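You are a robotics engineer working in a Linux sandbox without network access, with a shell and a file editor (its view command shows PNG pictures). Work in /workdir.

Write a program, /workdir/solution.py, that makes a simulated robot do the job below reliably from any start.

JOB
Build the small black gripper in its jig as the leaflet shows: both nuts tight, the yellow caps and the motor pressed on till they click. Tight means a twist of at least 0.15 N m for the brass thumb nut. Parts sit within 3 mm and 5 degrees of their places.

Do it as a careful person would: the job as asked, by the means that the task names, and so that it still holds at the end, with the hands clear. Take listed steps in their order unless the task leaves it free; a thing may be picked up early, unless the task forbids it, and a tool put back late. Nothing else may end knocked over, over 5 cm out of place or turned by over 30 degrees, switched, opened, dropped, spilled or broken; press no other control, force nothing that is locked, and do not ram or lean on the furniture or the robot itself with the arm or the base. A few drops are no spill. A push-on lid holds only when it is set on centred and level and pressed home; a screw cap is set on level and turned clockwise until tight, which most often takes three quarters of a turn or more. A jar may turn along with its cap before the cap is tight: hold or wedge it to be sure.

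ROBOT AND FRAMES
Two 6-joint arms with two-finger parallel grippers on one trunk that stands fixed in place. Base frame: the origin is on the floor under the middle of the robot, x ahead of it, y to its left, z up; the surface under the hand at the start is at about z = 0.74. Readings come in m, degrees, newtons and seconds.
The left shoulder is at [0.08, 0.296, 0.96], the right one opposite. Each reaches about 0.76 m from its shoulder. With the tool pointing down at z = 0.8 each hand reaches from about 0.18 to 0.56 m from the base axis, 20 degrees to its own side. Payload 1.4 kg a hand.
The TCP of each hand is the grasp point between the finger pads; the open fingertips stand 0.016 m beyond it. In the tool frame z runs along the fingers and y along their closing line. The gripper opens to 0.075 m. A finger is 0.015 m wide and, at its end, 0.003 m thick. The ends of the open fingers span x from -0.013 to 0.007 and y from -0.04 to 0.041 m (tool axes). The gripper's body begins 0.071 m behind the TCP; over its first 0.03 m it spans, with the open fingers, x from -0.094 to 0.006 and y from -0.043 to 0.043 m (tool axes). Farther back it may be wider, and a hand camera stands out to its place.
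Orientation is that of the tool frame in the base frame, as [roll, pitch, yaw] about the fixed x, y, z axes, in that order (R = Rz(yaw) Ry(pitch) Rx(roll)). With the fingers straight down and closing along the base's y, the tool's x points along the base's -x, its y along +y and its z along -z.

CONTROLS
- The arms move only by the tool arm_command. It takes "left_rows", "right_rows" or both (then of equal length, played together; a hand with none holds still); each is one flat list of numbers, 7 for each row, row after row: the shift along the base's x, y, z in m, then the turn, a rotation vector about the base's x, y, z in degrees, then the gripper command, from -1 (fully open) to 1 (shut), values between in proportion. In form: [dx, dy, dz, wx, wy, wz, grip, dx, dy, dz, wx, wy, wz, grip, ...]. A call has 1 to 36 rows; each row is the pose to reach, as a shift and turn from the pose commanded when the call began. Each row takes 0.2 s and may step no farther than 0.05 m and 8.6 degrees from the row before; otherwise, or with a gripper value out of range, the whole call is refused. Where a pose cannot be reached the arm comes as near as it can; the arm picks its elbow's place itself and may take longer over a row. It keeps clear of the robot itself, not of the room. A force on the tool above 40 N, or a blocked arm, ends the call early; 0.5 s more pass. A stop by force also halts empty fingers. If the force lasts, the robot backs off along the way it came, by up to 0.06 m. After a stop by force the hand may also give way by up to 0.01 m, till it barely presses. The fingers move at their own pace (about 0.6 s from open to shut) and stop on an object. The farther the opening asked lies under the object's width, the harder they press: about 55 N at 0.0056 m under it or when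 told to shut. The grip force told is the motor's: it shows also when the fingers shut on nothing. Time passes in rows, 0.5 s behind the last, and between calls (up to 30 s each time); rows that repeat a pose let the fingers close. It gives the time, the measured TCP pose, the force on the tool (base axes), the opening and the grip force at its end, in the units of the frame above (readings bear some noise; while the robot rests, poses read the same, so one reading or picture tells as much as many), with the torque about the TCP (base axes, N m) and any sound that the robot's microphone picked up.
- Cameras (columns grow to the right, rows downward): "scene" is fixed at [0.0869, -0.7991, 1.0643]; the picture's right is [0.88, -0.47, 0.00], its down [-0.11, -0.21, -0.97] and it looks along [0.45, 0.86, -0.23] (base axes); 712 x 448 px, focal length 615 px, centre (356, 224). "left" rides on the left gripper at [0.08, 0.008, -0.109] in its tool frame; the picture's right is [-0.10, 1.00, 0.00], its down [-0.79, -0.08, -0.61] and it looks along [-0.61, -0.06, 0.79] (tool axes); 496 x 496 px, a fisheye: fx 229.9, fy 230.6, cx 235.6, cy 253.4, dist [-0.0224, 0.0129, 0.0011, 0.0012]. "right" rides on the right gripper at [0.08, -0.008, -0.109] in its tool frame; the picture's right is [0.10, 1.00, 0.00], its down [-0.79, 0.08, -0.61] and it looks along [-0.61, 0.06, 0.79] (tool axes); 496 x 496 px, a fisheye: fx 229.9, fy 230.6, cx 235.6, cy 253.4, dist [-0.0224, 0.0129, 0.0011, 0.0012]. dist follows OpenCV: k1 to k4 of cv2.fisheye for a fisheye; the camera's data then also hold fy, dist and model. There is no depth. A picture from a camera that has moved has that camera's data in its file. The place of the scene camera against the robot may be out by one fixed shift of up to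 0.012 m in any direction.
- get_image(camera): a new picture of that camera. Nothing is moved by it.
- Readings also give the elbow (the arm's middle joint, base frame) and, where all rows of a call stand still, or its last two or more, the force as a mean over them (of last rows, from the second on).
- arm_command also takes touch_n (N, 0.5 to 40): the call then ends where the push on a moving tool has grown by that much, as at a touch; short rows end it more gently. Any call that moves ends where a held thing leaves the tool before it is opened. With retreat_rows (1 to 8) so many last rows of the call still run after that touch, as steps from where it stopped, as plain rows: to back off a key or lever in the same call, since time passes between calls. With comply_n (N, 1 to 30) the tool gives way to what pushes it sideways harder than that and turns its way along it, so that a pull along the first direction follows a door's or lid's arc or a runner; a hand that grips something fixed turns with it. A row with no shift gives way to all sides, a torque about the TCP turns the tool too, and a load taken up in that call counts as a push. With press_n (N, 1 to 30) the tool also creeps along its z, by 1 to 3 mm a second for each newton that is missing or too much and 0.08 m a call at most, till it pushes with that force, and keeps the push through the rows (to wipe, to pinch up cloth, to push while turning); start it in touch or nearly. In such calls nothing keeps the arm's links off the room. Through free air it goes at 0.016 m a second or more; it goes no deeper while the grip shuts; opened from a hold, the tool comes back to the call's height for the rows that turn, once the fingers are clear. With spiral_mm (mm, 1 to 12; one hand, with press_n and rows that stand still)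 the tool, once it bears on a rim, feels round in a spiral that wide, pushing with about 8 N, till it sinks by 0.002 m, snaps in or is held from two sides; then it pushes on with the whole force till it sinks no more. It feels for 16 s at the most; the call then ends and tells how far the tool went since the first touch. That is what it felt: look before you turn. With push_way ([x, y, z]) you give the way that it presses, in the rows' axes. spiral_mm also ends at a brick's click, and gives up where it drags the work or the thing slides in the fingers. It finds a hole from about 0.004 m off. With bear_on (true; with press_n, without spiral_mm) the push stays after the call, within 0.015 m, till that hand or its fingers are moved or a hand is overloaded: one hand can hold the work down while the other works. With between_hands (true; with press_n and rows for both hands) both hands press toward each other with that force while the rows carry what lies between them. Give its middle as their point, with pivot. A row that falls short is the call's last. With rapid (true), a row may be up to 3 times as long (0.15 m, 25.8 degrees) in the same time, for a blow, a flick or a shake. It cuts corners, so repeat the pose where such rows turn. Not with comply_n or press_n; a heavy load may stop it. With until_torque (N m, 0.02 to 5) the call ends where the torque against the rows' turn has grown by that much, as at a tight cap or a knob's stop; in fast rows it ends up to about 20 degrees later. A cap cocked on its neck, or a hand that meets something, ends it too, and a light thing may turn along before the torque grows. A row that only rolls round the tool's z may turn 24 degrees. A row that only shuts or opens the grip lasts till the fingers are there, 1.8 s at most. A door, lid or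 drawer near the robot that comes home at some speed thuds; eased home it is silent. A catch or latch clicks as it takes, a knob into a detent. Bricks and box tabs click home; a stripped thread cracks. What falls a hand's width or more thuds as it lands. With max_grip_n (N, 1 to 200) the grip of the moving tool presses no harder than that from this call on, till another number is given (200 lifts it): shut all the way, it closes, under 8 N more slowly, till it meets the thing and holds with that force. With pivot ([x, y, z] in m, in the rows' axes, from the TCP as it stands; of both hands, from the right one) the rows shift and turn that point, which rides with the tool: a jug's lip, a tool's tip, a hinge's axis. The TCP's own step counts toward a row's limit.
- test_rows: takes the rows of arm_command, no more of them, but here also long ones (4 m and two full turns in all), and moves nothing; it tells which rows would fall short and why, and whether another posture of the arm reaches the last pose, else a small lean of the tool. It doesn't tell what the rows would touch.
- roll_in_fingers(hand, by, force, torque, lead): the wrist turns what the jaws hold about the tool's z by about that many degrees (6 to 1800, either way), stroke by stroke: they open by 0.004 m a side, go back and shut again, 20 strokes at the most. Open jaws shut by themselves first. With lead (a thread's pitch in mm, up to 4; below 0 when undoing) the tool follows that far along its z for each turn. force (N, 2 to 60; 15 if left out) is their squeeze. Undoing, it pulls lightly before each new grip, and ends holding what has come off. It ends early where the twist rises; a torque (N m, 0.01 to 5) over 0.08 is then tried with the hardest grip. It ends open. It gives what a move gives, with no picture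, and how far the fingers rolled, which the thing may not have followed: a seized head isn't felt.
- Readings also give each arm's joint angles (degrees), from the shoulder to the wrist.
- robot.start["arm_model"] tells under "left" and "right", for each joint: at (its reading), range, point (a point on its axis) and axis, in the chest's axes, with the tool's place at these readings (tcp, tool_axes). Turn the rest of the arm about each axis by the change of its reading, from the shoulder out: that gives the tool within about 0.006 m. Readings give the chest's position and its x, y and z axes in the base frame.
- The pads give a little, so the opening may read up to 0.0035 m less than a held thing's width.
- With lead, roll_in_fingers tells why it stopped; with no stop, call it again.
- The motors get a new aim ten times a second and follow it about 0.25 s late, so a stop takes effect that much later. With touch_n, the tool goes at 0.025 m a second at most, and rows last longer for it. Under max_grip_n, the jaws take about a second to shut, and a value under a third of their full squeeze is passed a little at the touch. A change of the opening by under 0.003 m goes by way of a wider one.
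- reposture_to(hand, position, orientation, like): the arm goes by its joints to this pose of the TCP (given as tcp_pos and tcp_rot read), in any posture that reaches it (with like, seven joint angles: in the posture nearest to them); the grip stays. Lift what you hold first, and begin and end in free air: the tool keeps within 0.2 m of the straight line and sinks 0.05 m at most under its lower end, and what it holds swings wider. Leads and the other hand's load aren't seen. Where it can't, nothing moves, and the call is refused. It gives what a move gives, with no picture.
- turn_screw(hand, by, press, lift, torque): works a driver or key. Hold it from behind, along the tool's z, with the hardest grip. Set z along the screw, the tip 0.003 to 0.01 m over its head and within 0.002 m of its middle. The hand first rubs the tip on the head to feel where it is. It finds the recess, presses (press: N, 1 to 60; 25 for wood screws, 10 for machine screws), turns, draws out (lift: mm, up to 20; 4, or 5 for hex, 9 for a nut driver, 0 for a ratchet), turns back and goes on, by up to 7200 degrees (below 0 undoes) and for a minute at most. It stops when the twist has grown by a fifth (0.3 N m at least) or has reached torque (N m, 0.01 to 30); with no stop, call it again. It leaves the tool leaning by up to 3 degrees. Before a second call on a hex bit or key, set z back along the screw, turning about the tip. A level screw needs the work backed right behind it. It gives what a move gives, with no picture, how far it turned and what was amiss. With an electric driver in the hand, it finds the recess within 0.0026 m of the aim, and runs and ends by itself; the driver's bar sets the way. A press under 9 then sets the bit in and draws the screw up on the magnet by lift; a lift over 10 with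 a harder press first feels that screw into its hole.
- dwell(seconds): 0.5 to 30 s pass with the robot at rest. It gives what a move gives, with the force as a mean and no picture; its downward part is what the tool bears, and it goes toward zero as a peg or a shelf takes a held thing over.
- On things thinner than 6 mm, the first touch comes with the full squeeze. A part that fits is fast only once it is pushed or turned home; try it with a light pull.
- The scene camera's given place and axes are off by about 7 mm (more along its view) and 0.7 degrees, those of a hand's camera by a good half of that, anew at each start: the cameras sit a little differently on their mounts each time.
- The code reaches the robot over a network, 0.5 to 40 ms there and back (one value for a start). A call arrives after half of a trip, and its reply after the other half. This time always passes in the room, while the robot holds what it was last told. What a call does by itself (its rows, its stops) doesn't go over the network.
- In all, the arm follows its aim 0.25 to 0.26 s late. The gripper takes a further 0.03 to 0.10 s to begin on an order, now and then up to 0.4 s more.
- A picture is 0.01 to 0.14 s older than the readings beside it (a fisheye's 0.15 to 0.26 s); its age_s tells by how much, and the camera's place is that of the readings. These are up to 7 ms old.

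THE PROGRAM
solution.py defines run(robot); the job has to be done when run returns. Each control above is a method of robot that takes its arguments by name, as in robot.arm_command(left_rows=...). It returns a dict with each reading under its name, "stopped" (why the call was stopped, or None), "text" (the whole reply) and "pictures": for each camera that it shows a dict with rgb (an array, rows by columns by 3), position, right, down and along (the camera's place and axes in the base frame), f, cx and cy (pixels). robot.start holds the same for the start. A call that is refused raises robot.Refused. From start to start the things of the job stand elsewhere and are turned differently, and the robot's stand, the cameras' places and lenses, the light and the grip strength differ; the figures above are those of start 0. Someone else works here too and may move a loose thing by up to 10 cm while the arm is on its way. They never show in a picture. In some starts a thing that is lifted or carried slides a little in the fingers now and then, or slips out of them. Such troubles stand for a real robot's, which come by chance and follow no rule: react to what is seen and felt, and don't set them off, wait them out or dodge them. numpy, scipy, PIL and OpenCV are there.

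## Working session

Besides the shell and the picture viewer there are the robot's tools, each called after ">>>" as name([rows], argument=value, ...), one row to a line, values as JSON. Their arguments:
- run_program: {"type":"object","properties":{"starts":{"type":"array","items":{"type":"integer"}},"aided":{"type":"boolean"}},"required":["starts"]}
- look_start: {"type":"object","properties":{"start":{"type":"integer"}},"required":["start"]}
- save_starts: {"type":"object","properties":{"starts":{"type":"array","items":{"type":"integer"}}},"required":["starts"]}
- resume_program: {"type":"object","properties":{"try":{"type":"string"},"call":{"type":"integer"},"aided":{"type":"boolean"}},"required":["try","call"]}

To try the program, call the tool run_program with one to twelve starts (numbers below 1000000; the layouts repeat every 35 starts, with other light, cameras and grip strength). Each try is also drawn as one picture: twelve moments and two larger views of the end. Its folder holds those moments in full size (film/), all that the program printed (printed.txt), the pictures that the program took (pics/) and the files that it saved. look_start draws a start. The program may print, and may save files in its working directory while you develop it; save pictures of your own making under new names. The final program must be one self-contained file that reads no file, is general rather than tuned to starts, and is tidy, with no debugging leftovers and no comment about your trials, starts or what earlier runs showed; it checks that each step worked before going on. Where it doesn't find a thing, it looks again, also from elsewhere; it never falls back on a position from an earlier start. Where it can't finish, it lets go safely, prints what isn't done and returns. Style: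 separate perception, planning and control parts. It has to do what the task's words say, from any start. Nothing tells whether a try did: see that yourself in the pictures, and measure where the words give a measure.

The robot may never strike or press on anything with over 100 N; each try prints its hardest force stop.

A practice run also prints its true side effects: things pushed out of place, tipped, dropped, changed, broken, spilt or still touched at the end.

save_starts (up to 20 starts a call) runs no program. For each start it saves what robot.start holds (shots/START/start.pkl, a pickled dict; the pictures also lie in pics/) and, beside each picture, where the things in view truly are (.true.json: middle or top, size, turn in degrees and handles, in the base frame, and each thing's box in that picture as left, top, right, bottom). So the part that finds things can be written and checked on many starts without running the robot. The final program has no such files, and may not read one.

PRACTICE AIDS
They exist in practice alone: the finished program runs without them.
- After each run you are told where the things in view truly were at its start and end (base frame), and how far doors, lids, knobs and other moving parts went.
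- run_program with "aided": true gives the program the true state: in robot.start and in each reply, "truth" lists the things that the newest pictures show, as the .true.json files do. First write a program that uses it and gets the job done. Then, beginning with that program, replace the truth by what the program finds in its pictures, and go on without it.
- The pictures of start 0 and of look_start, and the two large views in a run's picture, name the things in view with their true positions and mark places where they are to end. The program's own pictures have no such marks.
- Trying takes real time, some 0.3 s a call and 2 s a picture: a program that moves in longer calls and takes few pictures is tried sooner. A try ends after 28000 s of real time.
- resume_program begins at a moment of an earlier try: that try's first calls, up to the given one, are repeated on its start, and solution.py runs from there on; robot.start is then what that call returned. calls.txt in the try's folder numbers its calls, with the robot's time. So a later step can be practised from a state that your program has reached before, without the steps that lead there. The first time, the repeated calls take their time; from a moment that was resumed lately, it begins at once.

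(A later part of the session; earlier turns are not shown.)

```bash
cd /workdir; cat src/c_arm.py src/d_vision.py src/e_calibrate.py
```

```text
SHOULDER_OUT, UPPER_ARM, WRIST = 0.02, 0.264, 0.074
FOREARM, FLANGE = np.array([-0.06, 0, 0.245]), np.array([0.044, 0, 0.1663])
JOINT_RANGES = np.array([(-140, 140), (-85, 115), (20, 170), (-86, 86), (-86, 86), (-116, 116)]) * DEG


def tool_rotation(heading, tilt, roll=0.0):
    """The fingers point down, leaning by tilt towards the heading; the camera trails behind."""
    return rot_z(heading) @ rot_x(roll) @ rot_y(np.pi - tilt)


class Arm:
    """The kinematics of one arm, with the errors of its joints and of its camera's mount.

    The errors are: six joint offsets, six for the mount, the sag of three joints under the
    arm's weight, the lean of its stand, and the play of the joints.
    """

    ERROR_SPREAD = np.r_[np.array([0.8, 0.8, 0.8, 3, 3, 3]) * DEG, 4.5 * MM, 3 * MM, 4.5 * MM, [0.4 * DEG] * 3,
                         [0.8 * DEG] * 3, 0.3 * DEG, 1.0 * DEG, np.array([0.12] + [0.05] * 5) * DEG]

    def __init__(self, hand, chest):
        side = OUTWARD[hand]
        self.hand, self.base = hand, np.asarray(chest) + (0.0603, 0.3 * side, 0)
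        self.drawn_mount = pose((0.0802, 0.008 * side, -0.1095),
                                rot_z(5.58 * DEG * side) @ rot_y(-37.76 * DEG) @ rot_z(np.pi / 2))
        self.errors = np.zeros(len(self.ERROR_SPREAD))

    def forward(self, joints):
        """The tool's pose for an arm without errors, which is how the robot reckons."""
        turn, position = rot_z(joints[0]), self.base
        for link, angle in zip(((SHOULDER_OUT, 0, 0), (0, 0, UPPER_ARM), FOREARM), joints[1:4]):
            position, turn = position + turn @ link, turn @ rot_y(angle)
        position, turn = position + turn[:, 2] * WRIST, turn @ rot_x(joints[4]) @ rot_z(joints[5])
        return pose(position + turn @ FLANGE, turn)

    def backward(self, poses):
        """The inverse of forward, for any number of poses; not a number where out of reach."""
        wrist = poses[..., :3, 3] - poses[..., :3, :3] @ FLANGE - self.base
        swing = np.arctan2(wrist[..., 1], wrist[..., 0])
        cos, sin = np.cos(swing)[..., None], np.sin(swing)[..., None]
        ahead, aside = cos * poses[..., 0, :3] + sin * poses[..., 1, :3], cos * poses[..., 1, :3] - sin * poses[..., 0, :3]
        pitch = np.arctan2(ahead[..., 2], poses[..., 2, 2]) % (2 * np.pi)
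        out = length(wrist[..., :2]) - SHOULDER_OUT - WRIST * np.sin(pitch)
        up = wrist[..., 2] - WRIST * np.cos(pitch)
        forearm = length(FOREARM)
        fold = (out ** 2 + up ** 2 - UPPER_ARM ** 2 - forearm ** 2) / (2 * UPPER_ARM * forearm)
        bend = np.arccos(np.where(abs(fold) <= 1, fold, np.nan))
        shoulder = np.arctan2(out, up) - np.arctan2(forearm * np.sin(bend), UPPER_ARM + forearm * np.cos(bend))
        elbow = bend - np.arctan2(FOREARM[0], FOREARM[2])
        return np.stack([swing, shoulder, elbow, pitch - shoulder - elbow, np.arcsin(np.clip(-aside[..., 2], -1, 1)),
                         np.arctan2(aside[..., 0], aside[..., 1])], -1)

    def deviation(self, joints, errors):
        """How far the links stand off what the motors read."""
        levers = np.sin(np.cumsum(joints[..., 1:4], -1) - (0, 0.24, 0)) * (0.75, 0.48, 0.17)
        loads = np.cumsum(levers[..., ::-1], -1)[..., ::-1] * (1, 2, 6)
        deviation = np.zeros(joints.shape) + errors[:6]
        deviation[..., 1:4] += errors[12:15] * (loads - (0.9, 1.0, 0.3))
        return deviation

    def tool(self, joints, trend=0.0, errors=None):
        """The tool's true pose; trend is the way that each joint last turned."""
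        errors = self.errors if errors is None else errors
        return self.lean(errors) @ self.forward(joints + self.deviation(joints, errors) - trend * errors[17:])

    def lean(self, errors):
        return pose(self.base, rot_x(errors[15]) @ rot_y(errors[16])) @ pose(-self.base)

    def mount(self, errors=None):
        return nudged(self.drawn_mount, (self.errors if errors is None else errors)[6:12])

    def joints_for(self, poses):
        """The motor angles that bring the tool truly to the poses."""
        joints = self.backward(inverse(self.lean(self.errors)) @ poses)
        return joints - self.deviation(joints - self.errors[:6], self.errors)

    def leeway(self, poses):
        """How far the tightest joint stays from its end at the poses; negative if out of reach."""
        joints = self.joints_for(poses)
        return np.nan_to_num(np.minimum(joints - JOINT_RANGES[:, 0], JOINT_RANGES[:, 1] - joints).min(-1), nan=-1.0)

    def bearing(self, point):
        return np.arctan2(point[1] - self.base[1], point[0] - self.base[0])

    def station(self, bearing, reach, height, tilt):
        """A pose that faces away from the shoulder, at a height above the table."""
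        x, y, _ = self.base + rot_z(bearing) @ (reach, 0, 0)
        return pose((x, y, TABLE + height), tool_rotation(bearing, tilt))


# ======================================================================================
# Perception: fitting the models to the pictures
# ======================================================================================


def sample(image, pixels):
    """The image's values at sub-pixel places, given as an array of shape (rows, columns, 2)."""
    return cv2.remap(image, pixels.astype(np.float32), None, cv2.INTER_LINEAR)


class View:
    """One picture of a hand's camera, with the fisheye's model and the state of the arm."""

    FIELD = 246.0
    USEFUL_ROWS = 400

    def __init__(self, picture, arm, joints, trend, opening):
        self.rgb = np.asarray(picture["rgb"])
        self.focal = np.array([picture["f"], picture["fy"]])
        self.centre = np.array([picture["cx"], picture["cy"]])
        self.distortion = np.r_[np.asarray(picture["dist"])[::-1], 1.0]
        self.gain = 140.0 / max(np.percentile(self.rgb[20:230:2, 100:380:2, 1], 75), 70)
        self.arm, self.joints, self.trend, self.opening = arm, joints, trend, opening
        self.camera = self.reckoned_camera()

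    def reckoned_camera(self, errors=None):
        return self.arm.tool(self.joints, self.trend, errors) @ self.arm.mount(errors)

    def own_hand(self, margin=1.5 * MM):
        """The hand that carries the camera, as a blocker."""
        return hand_hulls(round(self.opening / MM), margin), inverse(self.arm.mount())

    def pixels_of(self, points):
        return self.project(apply(inverse(self.camera), points))

    def free_pixels(self):
        """A mask of the pixels that show the room rather than the hand or the lens's rim."""
        grid = np.dstack(np.meshgrid(*[np.arange(1.5, len(self.rgb), 4)] * 2))
        hand, mount = hand_hulls(round(self.opening / MM), 4 * MM), self.arm.mount()
        hidden = hand.hides(apply(mount, self.rays(grid.reshape(-1, 2))), mount[:3, 3]).reshape(grid.shape[:2])
        return cv2.resize((self.shows(grid) & ~hidden).astype(np.uint8), self.rgb.shape[:2])

    def project(self, points):
        """Pixels of points that are given in the camera's frame."""
        off_axis = length(points[..., :2]) + 1e-12
        angle = np.arctan2(off_axis, points[..., 2])
        scale = angle * np.polyval(self.distortion, angle ** 2) / off_axis
        return self.centre + self.focal * scale[..., None] * points[..., :2]

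    def rays(self, pixels):
        plane = (np.asarray(pixels, float) - self.centre) / self.focal
        angle = bent = length(plane)
        for _ in range(4):
            angle = bent / np.polyval(self.distortion, angle ** 2)
        return np.concatenate([unit(plane) * np.sin(angle)[..., None], np.cos(angle)[..., None]], -1)

    def shows(self, pixels):
        inside = (pixels > 4).all(-1) & (pixels < (self.rgb.shape[1] - 5, self.USEFUL_ROWS - 5)).all(-1)
        return inside & (length(pixels - self.centre) < self.FIELD)

    def edge_strength(self, pixels, normals, materials, blur):
        """How well the picture at pixels (edges x trials x 2) looks like each edge."""
        across, down = gradients(self, blur)
        normals = normals.astype(np.float32)[:, None]
        fall = -(sample(across, pixels) * normals[..., :1] + sample(down, pixels) * normals[..., 1:])
        colours = np.array(list(EDGE_COLOURS.values()), np.float32)[materials]
        strength = np.einsum("nkc,nc->nk", fall, colours)
        metal = materials == METAL
        if metal.any():
            red, green, blue = np.moveaxis(fall[metal], -1, 0)
            strength[metal] = np.hypot(0.5 * red + 0.5 * green, 2.0 * blue - 1.4 * red)
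        return np.maximum(strength, 0)


@functools.lru_cache(maxsize=7)
def gradients(view, blur):
    smooth = cv2.GaussianBlur(view.rgb[:view.USEFUL_ROWS].astype(np.float32), (0, 0), blur)
    scale = view.gain * np.hypot(blur, 0.9) / 8
    return [cv2.Sobel(smooth, -1, *order, scale=scale) for order in ((1, 0), (0, 1))]


class Sighting:
    """The edges of one thing in one view. pose_of(x) is the thing's pose in the camera's frame."""

    def __init__(self, view, shape, pose_of, blockers=(), unknowns=slice(None)):
        self.view, self.shape, self.pose_of = view, shape, pose_of
        self.blockers, self.unknowns = blockers, unknowns
        self.support, self.count = 0.0, 0

    def choose_edges(self, x):
        """Keeps the edges that are in sight; blockers are (thing, pose in the camera's frame)."""
        seen = self.pose_of(x)
        edges = self.shape.edges_from(inverse(seen)[:3, 3])
        edges = edges[self.view.shows(self.view.project(apply(seen, edges.points)))]
        for blocker, place in self.blockers:
            into = inverse(place)
            edges = edges[~blocker.hides(apply(into @ seen, edges.points), into[:3, 3])]
        self.edges, self.count = edges, len(edges)
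        self.pixels = self.project(x)
        along = self.view.project(apply(seen, edges.points + MM * edges.tangents)) - self.pixels
        outward = self.view.project(apply(seen, edges.points + MM * edges.outward)) - self.pixels
        normals = unit(along[:, ::-1] * (1, -1))
        self.normals = normals * np.where(np.sum(normals * outward, 1) < 0, -1, 1)[:, None]
        self.share = np.clip(length(along) / 2, 0.05, 1.0)

    def project(self, x):
        return self.view.project(apply(self.pose_of(x), self.edges.points))

    def slopes(self, x, scales):
        """How far each edge point moves in the picture for one unit of each unknown."""
        slopes = np.zeros(self.pixels.shape + (len(x),))
        slopes[..., self.unknowns] = np.stack([self.project(x + 1e-3 * step) - self.pixels
                                               for step in np.diag(scales)[self.unknowns]], -1) * 1e3
        return slopes

    def find_candidates(self, reach):
        """The three strongest edges of the picture along each edge point's normal."""
        offsets = np.arange(-reach, reach + 0.1, 0.5)
        places = self.pixels[:, None] + offsets[:, None] * self.normals[:, None]
        profile = self.view.edge_strength(places, self.normals, self.edges.materials, 0.6)
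        before, at, after = profile[:, :-4], profile[:, 2:-2], profile[:, 4:]
        peaks = np.where((at >= profile[:, 1:-3]) & (at > profile[:, 3:-1]), at, 0)
        exact = offsets[2:-2] + np.clip(0.5 * (after - before) / np.maximum(2 * at - before - after, 1e-3), -0.6, 0.6)
        best = np.argsort(-peaks, 1)[:, :3]
        self.found = np.take_along_axis(exact, best, 1)
        self.quality = clearness(np.take_along_axis(peaks, best, 1))

    def pull(self, moved, width):
        """For edge points moved so far: the way left to the picture's edge, and its weight."""
        gaps = self.found - moved[:, None]
        liking = self.quality * np.exp(-0.5 * (gaps / width) ** 2)
        total = liking.sum(1) + 1e-9
        self.support = np.average(liking.max(1), weights=self.share)
        weights = self.share * self.quality[np.arange(len(gaps)), liking.argmax(1)]
        return (liking * gaps).sum(1) / total, weights * total / (total + 0.15)


def clearness(strength):
    return strength ** 2 / (strength ** 2 + 5.0 ** 2)


def mean_support(sightings):
    return np.average([sighting.support for sighting in sightings], weights=[sighting.count + 1e-6 for sighting in sightings])


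def align(sightings, spread, start=None, reaches=(6, 3)):
    """Finds the unknowns x for which the models' edges lie on the pictures' edges.

    spread tells how far from zero each unknown is expected. Returns x and the information
    matrix that the pictures give about it.
    """
    spread = np.asarray(spread, float)
    x = np.zeros(len(spread)) if start is None else np.array(start, float)
    information = np.zeros((len(x), len(x)))
    for reach in reaches:
        for sighting in sightings:
            sighting.choose_edges(x)
        used = [sighting for sighting in sightings if sighting.count >= 6]
        slopes = [np.einsum("nck,nc->nk", sighting.slopes(x, spread), sighting.normals) for sighting in used]
        for sighting in used:
            sighting.find_candidates(reach + 1)
        step = np.zeros(len(x))
        for width in np.geomspace(reach / 2.5, max(0.7, reach / 6), 8):
            information, gradient = np.zeros_like(information), -(x / spread + step)
            for sighting, slope in zip(used, slopes):
                gaps, weights = sighting.pull(slope @ step, width)
                weighted = slope.T * weights / width ** 2
                information += weighted @ slope
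                gradient += weighted @ gaps
            step += np.linalg.solve(information + np.eye(len(x)), gradient)
        x += step * spread
    return x, information / np.outer(spread, spread)


def sweep(sightings, start, steps, blur=1.2, most=130, penalties=0.0):
    """Tries all the given steps from start. Returns the best unknowns and their score."""
    scores, total = np.zeros(len(steps)), 1e-9
    for sighting in sightings:
        sighting.choose_edges(start)
        if sighting.count < 6:
            continue
        some = np.random.default_rng(0).permutation(sighting.count)[:most]
        slopes = sighting.slopes(start, np.full(len(start), 0.01))[some] * 100
        places = sighting.pixels[some, None] + np.swapaxes(slopes @ steps.T, 1, 2)
        strength = sighting.view.edge_strength(places, sighting.normals[some], sighting.edges.materials[some], blur)
        scores += sighting.share[some] @ (strength / (strength + 8.0))
        total += sighting.share[some].sum()
    best = np.argmax(scores / total - penalties)
    return start + steps[best], scores[best] / total


def lattice(*axes):
    """All combinations of steps; each axis is (half range, pitch), or None to stay."""
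    ranges = [[0.0] if axis is None else axis[1] * np.arange(-round(axis[0] / axis[1]), round(axis[0] / axis[1]) + 1)
              for axis in axes]
    return np.array(list(itertools.product(*ranges)))


# ======================================================================================
# Perception: the jig, and the arms' errors measured against it
# ======================================================================================

ARM_SCATTER = np.r_[[0.6 * MM] * 3, [0.15 * DEG] * 3]


class Grid:
    """Square cells over the table; rows run along the base's x and columns along its y."""

    def __init__(self, low, high, cell):
        self.low, self.cell = np.asarray(low, float), cell
        self.axes = [np.arange(start, end, cell) for start, end in zip(low, high)]
        self.shape = tuple(len(axis) for axis in self.axes)

    def places(self):
        return np.dstack(np.meshgrid(*self.axes, indexing="ij"))

    def points(self, height):
        return np.dstack([self.places, np.full(self.shape, TABLE + height)])

    def cells(self, points):
        cells = np.clip(np.round((points[..., :2] - self.low) / self.cell).astype(int), 0, np.array(self.shape) - 1)
        return cells[..., 0], cells[..., 1]


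def jig_pattern(yaw, cell):
    """The jig from above: where it is green, and where its white plate shows."""
    patch = Grid((-0.14, -0.14), (0.1401, 0.1401), cell)
    heights = JIG.shape.height_at(patch.points(0) @ rot_z(yaw))
    return cv2.GaussianBlur(np.dstack([heights > MM, heights > -MM]).astype(np.float32), (0, 0), 1.2)


def spot_jig(view):
    """The jig's rough pose in the view's camera, found by its colours."""
    grid = Grid((0.15, -0.45), (0.9, 0.45), 4 * MM)
    pixels = view.pixels_of(grid.points(JIG_PLATE))
    red, green, blue = np.moveaxis(np.log(sample(view.rgb, pixels) + 12.0), -1, 0)
    seen = sample(view.free_pixels(), pixels) > 0
    if seen.mean() < 0.1:
        return None
    greenness, paleness = (shade - np.median(shade[seen]) for shade in (green - red, blue))
    colours = np.dstack([(greenness > 0.4) & (abs(blue - green + 0.2) < 0.22), (paleness > 0.25) | (greenness > 0.4)])
    colours = (colours & seen[..., None]).astype(np.float32)
    matches = []
    for yaw in np.arange(0, 360, 10) * DEG:
        pattern = jig_pattern(yaw, grid.cell)
        pattern = (pattern - pattern.mean((0, 1))) * np.float32([4, 1])
        _, score, _, (column, row) = cv2.minMaxLoc(cv2.matchTemplate(colours, pattern, cv2.TM_CCORR))
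        matches.append((score, *(grid.places[row, column] + 0.14), yaw))
    _, x, y, yaw = max(matches)
    return inverse(view.camera) @ flat_pose(x, y, TABLE + JIG_PLATE, yaw)


def measure_jig(view, guess, rough):
    """The jig's pose in the camera and the information about it, or None if it does not fit."""
    sighting = Sighting(view, JIG.shape, lambda x: guess @ nudged(np.eye(4), x), [view.own_hand(4 * MM)])
    span = 12 * MM if rough else 8 * MM
    steps = lattice((span, 2 * MM), (span, 2 * MM), (span, span), None, None, (4 * DEG, 2 * DEG) if rough else None)
    start, _ = sweep([sighting], np.zeros(6), steps, 2.0 if rough else 1.2)
    x, information = align([sighting], [15 * MM] * 3 + [4 * DEG] * 3, start, (12, 8, 5, 3) if rough else (5, 3))
    if sighting.count < 200 or sighting.support < 0.5:
        return None
    return view, sighting.pose_of(x), information


def measure_mount(arm, views):
    """Finds how the camera sits on the hand from the open fingers' outline; returns its covariance."""
    fingers, spread = OpenFingers(), arm.ERROR_SPREAD[6:12]
    sightings = [Sighting(view, fingers, lambda x: inverse(nudged(arm.drawn_mount, x))) for view in views]
    start, _ = sweep(sightings, np.zeros(6), lattice(*[(12 * MM, 2 * MM)] * 3, None, None, None), 2.0)
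    arm.errors[6:12], information = align(sightings, spread, start, (8, 5, 3))
    return np.linalg.inv(information / len(views) + np.diag(spread ** -2)) + np.diag((spread / 8) ** 2)


def whitener(covariance):
    return np.linalg.inv(np.linalg.cholesky(covariance))


def fit_arm_errors(arms, mounts, measurements, jig):
    """Fits both arms' errors and the jig's place to the measurements; returns the jig's pose."""
    size = len(Arm.ERROR_SPREAD)
    spread = np.r_[0.05, 0.05, 10 * DEG, Arm.ERROR_SPREAD, Arm.ERROR_SPREAD]
    columns = {hand: np.r_[:3, 3 + i * size:3 + (i + 1) * size] for i, hand in enumerate(HANDS)}

    def misfit(view, seen, values, shift=np.zeros(6)):
        place = nudged(jig, np.r_[values[:2], 0, 0, 0, values[2]])
        return difference(inverse(seen) @ inverse(nudged(view.reckoned_camera(values[3:]), shift)) @ place, np.eye(4))

    x = np.r_[0, 0, 0, arms["left"].errors, arms["right"].errors]
    for tolerance in (100, 30, 10, 5, 5):
        normal, gradient = np.eye(len(x)), -x / spread
        for hand, (mount, covariance) in mounts.items():
            own = columns[hand][9:15]
            slopes = whitener(covariance) * spread[own]
            normal[np.ix_(own, own)] += slopes.T @ slopes
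            gradient[own] += slopes.T @ whitener(covariance) @ (mount - x[own])
        for view, seen, information in measurements:
            own = columns[view.arm.hand]
            gap = misfit(view, seen, x[own])
            slopes = np.array([misfit(view, seen, x[own] + step) - gap for step in np.diag(spread[own] / 100)]).T * 100
            scatter = np.array([misfit(view, seen, x[own], step) - gap for step in np.diag(ARM_SCATTER)]).T
            weights = whitener(8 * np.linalg.inv(information) + scatter @ scatter.T)
            weights /= np.hypot(1, length(weights @ gap) / tolerance)
            normal[np.ix_(own, own)] += (weights @ slopes).T @ weights @ slopes
            gradient[own] -= (weights @ slopes).T @ weights @ gap
        x += spread * np.linalg.solve(normal, gradient)
    for hand, arm in arms.items():
        arm.errors = x[columns[hand][3:]]
    return nudged(jig, np.r_[x[:2], 0, 0, 0, x[2]])


def calibrate(arms, views, jig=None):
    """Finds the jig and the arms' errors from the views. Returns None if the jig is not seen."""
    mounts = {}
    for hand, arm in arms.items():
        covariance = measure_mount(arm, [view for view in views if view.arm is arm][-6:])
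        mounts[hand] = arm.errors[6:12].copy(), covariance
    for rough in (True, False) if jig is None else (False,):
        measurements = []
        for view in views:
            view.camera = view.reckoned_camera()
            guess = spot_jig(view) if rough else inverse(view.camera) @ jig
            measurements += [] if guess is None else filter(None, [measure_jig(view, guess, rough)])
        if len({view.arm.hand for view, _, _ in measurements}) < 2:
            return None
        if rough:
            places = np.array([view.camera @ seen for view, seen, _ in measurements])
            typical = min(places, key=lambda place: abs(places - place).sum())
            jig = flat_pose(*typical[:2, 3], TABLE + JIG_PLATE, yaw_of(typical))
        jig = fit_arm_errors(arms, mounts, measurements, jig)
    for view in views:
        view.camera = view.reckoned_camera()
    return jig
```

```bash
cd /workdir; cat src/f_detect.py src/g_bench.py src/h_terrain.py
```

```text
# ======================================================================================
# Perception: finding the loose parts on the table
# ======================================================================================

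# Colours against the table's, as logarithms: brightness, red over green, blue over green.
# Each range has the lowest and the highest values that count in full; brass may glint.
TONES = {
    "black": [((-2.5, -0.35, 0.05), (-0.55, -0.03, 0.5))],
    "steel": [((-0.3, -0.3, 0.16), (0.9, -0.09, 0.5))],
    "brass": [((-0.6, -0.12, -0.35), (0.6, 0.12, -0.125)), ((0.25, -0.15, -0.2), (0.8, -0.05, -0.03))],
    "white": [((0.0, -0.3, 0.15), (0.9, -0.09, 0.5))],
    "yellow": [((-0.3, -0.12, -1.8), (0.6, 0.1, -0.42))],
    "red": [((-2.0, 0.3, -0.05), (-0.3, 1.5, 0.5))],
    "blue": [((-1.2, -1.2, 0.55), (0.1, -0.33, 1.5))],
}
TONE_SOFTNESS = np.array([0.22, 0.08, 0.09], np.float32)


class TopView:
    """Several views laid flat on the table, in colours that are relative to the table's own."""

    def __init__(self, views, grid, height=5 * MM):
        self.views, self.grid = views, grid
        points = grid.points(height)
        tones, weights = np.zeros(grid.shape + (3,), np.float32), np.zeros(grid.shape, np.float32)
        for view in views:
            pixels = view.pixels_of(points)
            rays = view.camera[:3, 3] - points
            weight = sample(view.free_pixels(), pixels) * (rays[..., 2] / np.sum(rays ** 2, -1)) ** 8
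            tones += weight[..., None] * sample(table_tones(view), pixels)
            weights += weight
        self.tones = tones / np.maximum(weights, 1)[..., None]

    def evidence(self, tone):
        gaps = [(np.maximum(low - self.tones, self.tones - high) / TONE_SOFTNESS).max(-1) for low, high in np.float32(TONES[tone])]
        return np.clip(1 - np.min(gaps, 0), 0, 1)

    def candidates(self, kind, most):
        """The poses where the kind's outline best matches its colour, as (match, pose)."""
        evidence, peaks = self.evidence(kind.tone), []
        for yaw, pattern in outline_patterns(kind, self.grid.cell):
            match = cv2.filter2D(evidence, -1, pattern, borderType=cv2.BORDER_CONSTANT)
            tops = (match > 0.25) & (match == cv2.dilate(match, np.ones((9, 9))))
            peaks += [(value, *place, yaw) for value, place in zip(match[tops], self.grid.places[tops])]
        chosen = []
        for value, x, y, yaw in sorted(peaks, reverse=True):
            if len(chosen) < most and not any(np.hypot(x - other[1], y - other[2]) < 15 * MM
                                              and abs(wrapped(yaw - other[3], kind.period or 1)) < 50 * DEG for other in chosen):
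                chosen.append((value, x, y, yaw))
        return [(value, flat_pose(x, y, TABLE, yaw) @ pose(-kind.shape.middle * (1, 1, 0))) for value, x, y, yaw in chosen]


@functools.lru_cache(maxsize=3)
def table_tones(view):
    """The picture in tones that are zero on the bare table."""
    red, green, blue = np.moveaxis(np.log(view.rgb + np.float32(12)), -1, 0)
    tones = np.dstack([green, red - green, blue - green])
    coarse = cv2.resize(tones, None, fx=0.25, fy=0.25, interpolation=cv2.INTER_AREA)
    wood = (view.free_pixels()[2::4, 2::4] > 0) & (coarse[..., 1] - coarse[..., 2] > 0.36)
    table = np.zeros_like(coarse) + np.median(coarse[wood] if wood.any() else coarse.reshape(-1, 3), 0)
    for tolerance in ((0.5, 0.07, 0.09), (0.25, 0.05, 0.06)):
        wood = (length((coarse - table) / tolerance) < 1).astype(np.float32)
        share = cv2.GaussianBlur(wood, (0, 0), 6)[..., None] + 0.02
        table += cv2.GaussianBlur((coarse - table) * wood[..., None], (0, 0), 6) / share
    return tones - cv2.resize(table, tones.shape[:2])


@functools.lru_cache(maxsize=None)
def outline_patterns(kind, cell):
    """Weights that are positive on the part as seen from above and negative around it, for each turn."""
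    reach = cell * np.ceil((kind.shape.radius + 7 * MM) / cell)
    patch = Grid((-reach, -reach), (reach + cell / 2, reach + cell / 2), cell)
    patterns = []
    for yaw in np.linspace(0, kind.period, max(1, round(kind.period * kind.shape.radius / (6 * MM))), endpoint=False):
        inside = kind.shape.height_at(patch.points(0) @ rot_z(yaw) + kind.shape.middle) > 0
        gap = ndimage.distance_transform_edt(~inside) * cell
        around = (gap > 2.5 * MM) & (gap < 7 * MM)
        patterns.append((yaw, np.float32(inside / inside.sum() - around / around.sum())))
    return patterns


def nearest_views(views, point, most):
    def sees(view):
        hand, place = view.own_hand(4 * MM)
        into = inverse(view.camera @ place)
        return view.shows(view.pixels_of(point)) and not hand.hides(apply(into, [point]), apply(into, view.camera[:3, 3]))[0]

    return sorted(filter(sees, views), key=lambda view: length(view.camera[:3, 3] - point))[:most]


def fit_upright(kind, guess, views, span=5 * MM, depth=2 * MM, scatter=1.0):
    """The pose of an upright part near the guess, and how well its edges are borne out."""
    def sighting(view, i):
        return Sighting(view, kind.shape, lambda x: inverse(view.camera) @ nudged(guess, np.r_[x[:3] + x[i:i + 3], 0, 0, x[3]]),
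                        [view.own_hand()])

    sightings = [sighting(view, 4 + 3 * i) for i, view in enumerate(views)]
    turn = min(kind.period / 2, 0.8 * span / kind.shape.radius)
    steps = lattice((span, span / 4), (span, span / 4), None, (turn, turn / 3) if turn else None)
    start, _ = sweep(sightings, np.zeros(4 + 3 * len(views)), np.pad(steps, ((0, 0), (0, 3 * len(views)))))
    x, _ = align(sightings, [span, span, depth, turn + 1e-6] + [scatter * ARM_SCATTER[0]] * 3 * len(views), start, (4, 3))
    return nudged(guess, np.r_[x[:3], 0, 0, x[3]]), mean_support(sightings)


def find_parts(views, grid, wanted, taken):
    """Finds upright parts. wanted maps kinds to their number, and taken lists things that are known."""
    flat, found = TopView(views, grid), []
    for kind, count in wanted.items():
        top_view = flat if kind.shown_at < 15 * MM else TopView(views, grid, kind.shown_at)
        for match, guess in top_view.candidates(kind, 2 * count + 3 if kind.period > np.pi else count + 3):
            closest = nearest_views(views, apply(guess, kind.shape.middle), 3)
            if closest and not any(thing.overlaps(Thing(kind, guess)) for thing in taken):
                place, support = fit_upright(kind, guess, closest, scatter=2.0)
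                found.append(Thing(kind, place, match * support))
    chosen = []
    for part in sorted(found, key=lambda part: -part.score):
        if part.score > 0.15 and sum(other.kind is part.kind for other in chosen) < wanted[part.kind] \
                and not any(other.overlaps(part) for other in chosen):
            chosen.append(part)
    return chosen


def bare_table(view, points):
    """For each point: 1 if the view shows bare table behind it, -1 if something else, 0 if nothing."""
    tones = table_tones(view)
    other = length(np.dstack([tones[..., 0] + 0.1, tones[..., 1:]]) / (0.6, 0.08, 0.09)) > 1
    other = cv2.dilate(cv2.medianBlur(other.astype(np.uint8), 3), np.ones((3, 3)))
    verdicts = view.free_pixels() * (1 - 2 * other.astype(np.float32))
    return np.array([sample(verdicts, view.pixels_of(layer)) for layer in points]).round().astype(np.int8)


def survey_surroundings(views, grid, things):
    """Where the table is, and the heights of all on it that is not among the things.

    Space is free where some view shows bare table through it. Thin shiny things escape that
    test, so the middle of every broad patch counts as tall. A leaflet is a ramp.
    """
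    layers = [grid.points(level) for level in np.arange(0, 0.1, 0.01)]
    free, solid = np.zeros((2, len(layers)) + grid.shape, bool)
    for view in views:
        verdicts = bare_table(view, layers)
        free, solid = free | (verdicts > 0), solid | (verdicts < 0)
    beyond_front = np.maximum.accumulate(free[0].mean(1) > 0.3)
    within_left = np.maximum.accumulate(free[0].mean(0)[::-1] > 0.3)[::-1]
    table = ndimage.binary_erosion(np.outer(beyond_front, within_left), iterations=3, border_value=1)
    known = np.zeros(grid.shape, bool)
    for thing in things:
        known[grid.cells(apply(thing.place, thing.kind.shape.sole))] = True
    unknown = table & solid[0] & ~free[0] & ~ndimage.binary_dilation(known, iterations=2)
    unknown = ndimage.binary_opening(ndimage.binary_closing(unknown), np.ones((2, 2)))
    heights = np.logical_and.accumulate(~free, 0).sum(0) * 0.01 * unknown
    broad = ndimage.distance_transform_edt(unknown) * grid.cell > 0.021
    heights[ndimage.binary_dilation(broad) | (heights > 0.095)] = 0.2
    blobs, count = ndimage.label(unknown)
    for blob in (blobs == number for number in range(1, count + 1)):
        if blob.sum() * grid.cell ** 2 > 0.02:
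            ramp = (np.cumsum(blob, 0) - 1) * grid.cell / np.tan(LEAFLET_LEAN)
            heights[blob] = ndimage.maximum_filter1d(ramp, 9, 1)[blob] + 3 * MM
    return table, heights


# ======================================================================================
# Perception: the work in the jig, seen by both hands
# ======================================================================================

UNITS = np.r_[[MM] * 3, [DEG] * 3]
CAMERA_SPREAD = np.array([1.5, 1.5, 1.5, 0.3, 0.3, 0.3]) * UNITS
PLAY_IN_JIG = np.array([0.5, 0.5, 0.01, 0.01, 0.01, 0.8]) * UNITS


class Freedom:
    """How far a thing may be from where it is thought: six spreads about a pivot's axes.

    A thing that is held moves along with the view of the hand that holds it.
    """

    def __init__(self, thing, spread, pivot=None, holder=None):
        self.thing, self.spread, self.holder = thing, np.asarray(spread), holder
        self.pivot = pose(thing.middle) if pivot is None else pivot
        self.from_pivot = inverse(self.pivot) @ thing.place

    def trials(self):
        """Steps that cover the likely poses, on those axes that move the thing's edges noticeably."""
        pitches = 1.5 * MM / np.r_[1, 1, 1, [length(apply(self.from_pivot, self.thing.kind.shape.points)).max()] * 3]
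        return lattice(*[(2.5 * spread, max(pitch, spread / 2)) if spread > 0.6 * pitch else None
                         for spread, pitch in zip(self.spread, pitches)])


def fit_work(views, jig, freedoms, others, hands):
    """Fits the cameras to the jig, and with them the things that have some freedom.

    The others and the hands, given as (hand, tool pose, opening), only block the view. The
    views keep their corrected cameras. Returns the fitted things, scored by their edges.
    """
    columns = {key: np.arange(6 * i, 6 * i + 6) for i, key in enumerate(views + freedoms)}
    spread = np.concatenate([CAMERA_SPREAD] * len(views) + [freedom.spread for freedom in freedoms])
    things = {jig, *others, *(freedom.thing for freedom in freedoms)}

    def camera_of(view, x):
        return nudged(view.camera, x[columns[view]])

    def place_of(freedom, x):
        if freedom is None:
            return jig.place
        place = freedom.pivot @ nudged(np.eye(4), x[columns[freedom]]) @ freedom.from_pivot
        return camera_of(freedom.holder, x) @ inverse(freedom.holder.camera) @ place if freedom.holder else place

    def sighting(view, freedom):
        thing, into = freedom.thing if freedom else jig, inverse(view.camera)
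        blockers = [view.own_hand()] + [(other.kind.shape, into @ other.place) for other in things - {thing}]
        blockers += [(hand_hulls(round(opening / MM)), into @ tool) for hand, tool, opening in hands if hand != view.arm.hand]
        unknowns = np.unique([columns[key] for key in (view, freedom, freedom and freedom.holder) if key])
        return Sighting(view, thing.kind.shape, lambda x: inverse(camera_of(view, x)) @ place_of(freedom, x), blockers, unknowns)

    sightings = {freedom: [sighting(view, freedom) for view in views] for freedom in [None] + freedoms}
    x, _ = align(sightings[None], spread, None, (6,))
    for freedom in freedoms:
        trials = freedom.trials()
        if len(trials) > 1:
            steps = np.zeros((len(trials), len(x)))
            steps[:, columns[freedom]] = trials
            x, _ = sweep(sightings[freedom], x, steps, penalties=0.006 * length(trials / freedom.spread) ** 2)
    x, _ = align(sum(sightings.values(), []), spread, x, (4, 3))
    DEBUG(fit=(views, sightings, x))
    fitted = [Thing(freedom.thing.kind, place_of(freedom, x), mean_support(sightings[freedom])) for freedom in freedoms]
    for view in views:
        view.camera = camera_of(view, x)
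    return fitted


# ======================================================================================
# Planning: what stands in a hand's way
# ======================================================================================

FINGER_TIP = np.array([(FINGER_FRONT, 0, 16 * MM), (-4 * MM, 0, 16 * MM)])
PAD_POINT = np.array([1.5 * MM, 0, 12 * MM])


@functools.lru_cache(maxsize=None)
def hand_points(opening_mm):
    """Points on the fingers, and with some room to spare on the gripper's body and its camera."""
    points = []
    for z in np.array([16, 14, 12, 9, 6, 2, -2, -7, -12, -19, -27, -37, -48]) * MM:
        back, inner, outer = (np.interp(-z, -FINGER_SECTIONS[:, 0], FINGER_SECTIONS[:, i]) for i in (1, 2, 3))
        across = [side * (opening_mm * MM / 2 + y) for side in (-1, 1) for y in (inner, outer)]
        points += itertools.product(np.linspace(back, FINGER_FRONT, min(8, int(2 + (FINGER_FRONT - back) / (5 * MM)))), across, [z])
    points += itertools.product(np.linspace(-0.1, 0.014, 5), np.linspace(-0.068, 0.068, 9), [-0.05])
    points += itertools.product((-0.1, 0.014), np.linspace(-0.068, 0.068, 9), [-0.072, -0.095])
    points += itertools.product((-0.085, -0.044, -0.003), (-0.04, 0, 0.04), np.linspace(-0.25, -0.12, 6))
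    points += itertools.product((0.04, 0.062, 0.08, 0.098), (-0.026, 0, 0.026), (-0.125, -0.097))
    return np.array(points, np.float32)


class Terrain:
    """The heights of all that is on the table in millimetres, widened by several margins."""

    GRID = Grid((0.1, -0.8), (0.95, 0.8), MM)
    COARSE = Grid((0.102, -0.798), (0.95, 0.8), 5 * MM)
    MARGINS = (1, 3, 5)

    def __init__(self, surroundings, things):
        heights = np.clip(surroundings / MM, 0, 255).astype(np.uint8)
        self.heights = cv2.resize(heights, self.GRID.shape[::-1], interpolation=cv2.INTER_NEAREST)
        x, y = self.GRID.axes
        self.heights[np.ix_(x < PEDESTAL_FRONT, abs(y) < PEDESTAL_SIDE)] = PEDESTAL_HEIGHT / MM
        for thing in things:
            points = apply(thing.place, thing.kind.shape.roof)
            np.maximum.at(self.heights, self.GRID.cells(points), np.clip((points[:, 2] - TABLE) / MM, 1, 255).astype(np.uint8))
        self.layers = [cv2.dilate(self.heights, cv2.getStructuringElement(cv2.MORPH_ELLIPSE, (2 * margin + 1,) * 2))
                       for margin in self.MARGINS]

    def clearance(self, tools, points):
        """For each pose of the tool, how many of the margins its points keep; 0 is a collision."""
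        places = points @ np.float32(np.swapaxes(tools[:, :3, :3], 1, 2)) + np.float32(tools[:, None, :3, 3])
        cells, heights = self.GRID.cells(places), np.maximum((places[..., 2] - TABLE) / MM, 0) + 0.5
        return sum((layer[cells] <= heights).all(1).astype(int) for layer in self.layers)

    def room(self, table):
        """For each coarse cell, how far it is to the next thing or to the table's edge."""
        taken = cv2.dilate(self.heights, np.ones((5, 5)))[2::5, 2::5] > 0
        return ndimage.distance_transform_edt(table & ~taken) * self.COARSE.cell


def limb_points(arm, tool):
    """A rough cloud of points on the hand and the forearm."""
    swing, shoulder, elbow, wrist, *_ = arm.backward(tool)
    upper = arm.base + rot_z(swing) @ (SHOULDER_OUT + UPPER_ARM * np.sin(shoulder), 0, UPPER_ARM * np.cos(shoulder))
    lower = apply(tool, -FLANGE)
    middle = lower - rot_z(swing) @ rot_y(shoulder + elbow + wrist) @ (0, 0, WRIST)
    spine = np.vstack([np.linspace(upper, middle, 7), lower, apply(tool, (-0.044, 0, -0.13))])
    return np.vstack([apply(tool, hand_points(70)[::3]), (spine[:, None] + 0.045 * np.r_[np.eye(3), -np.eye(3)]).reshape(-1, 3)])
```

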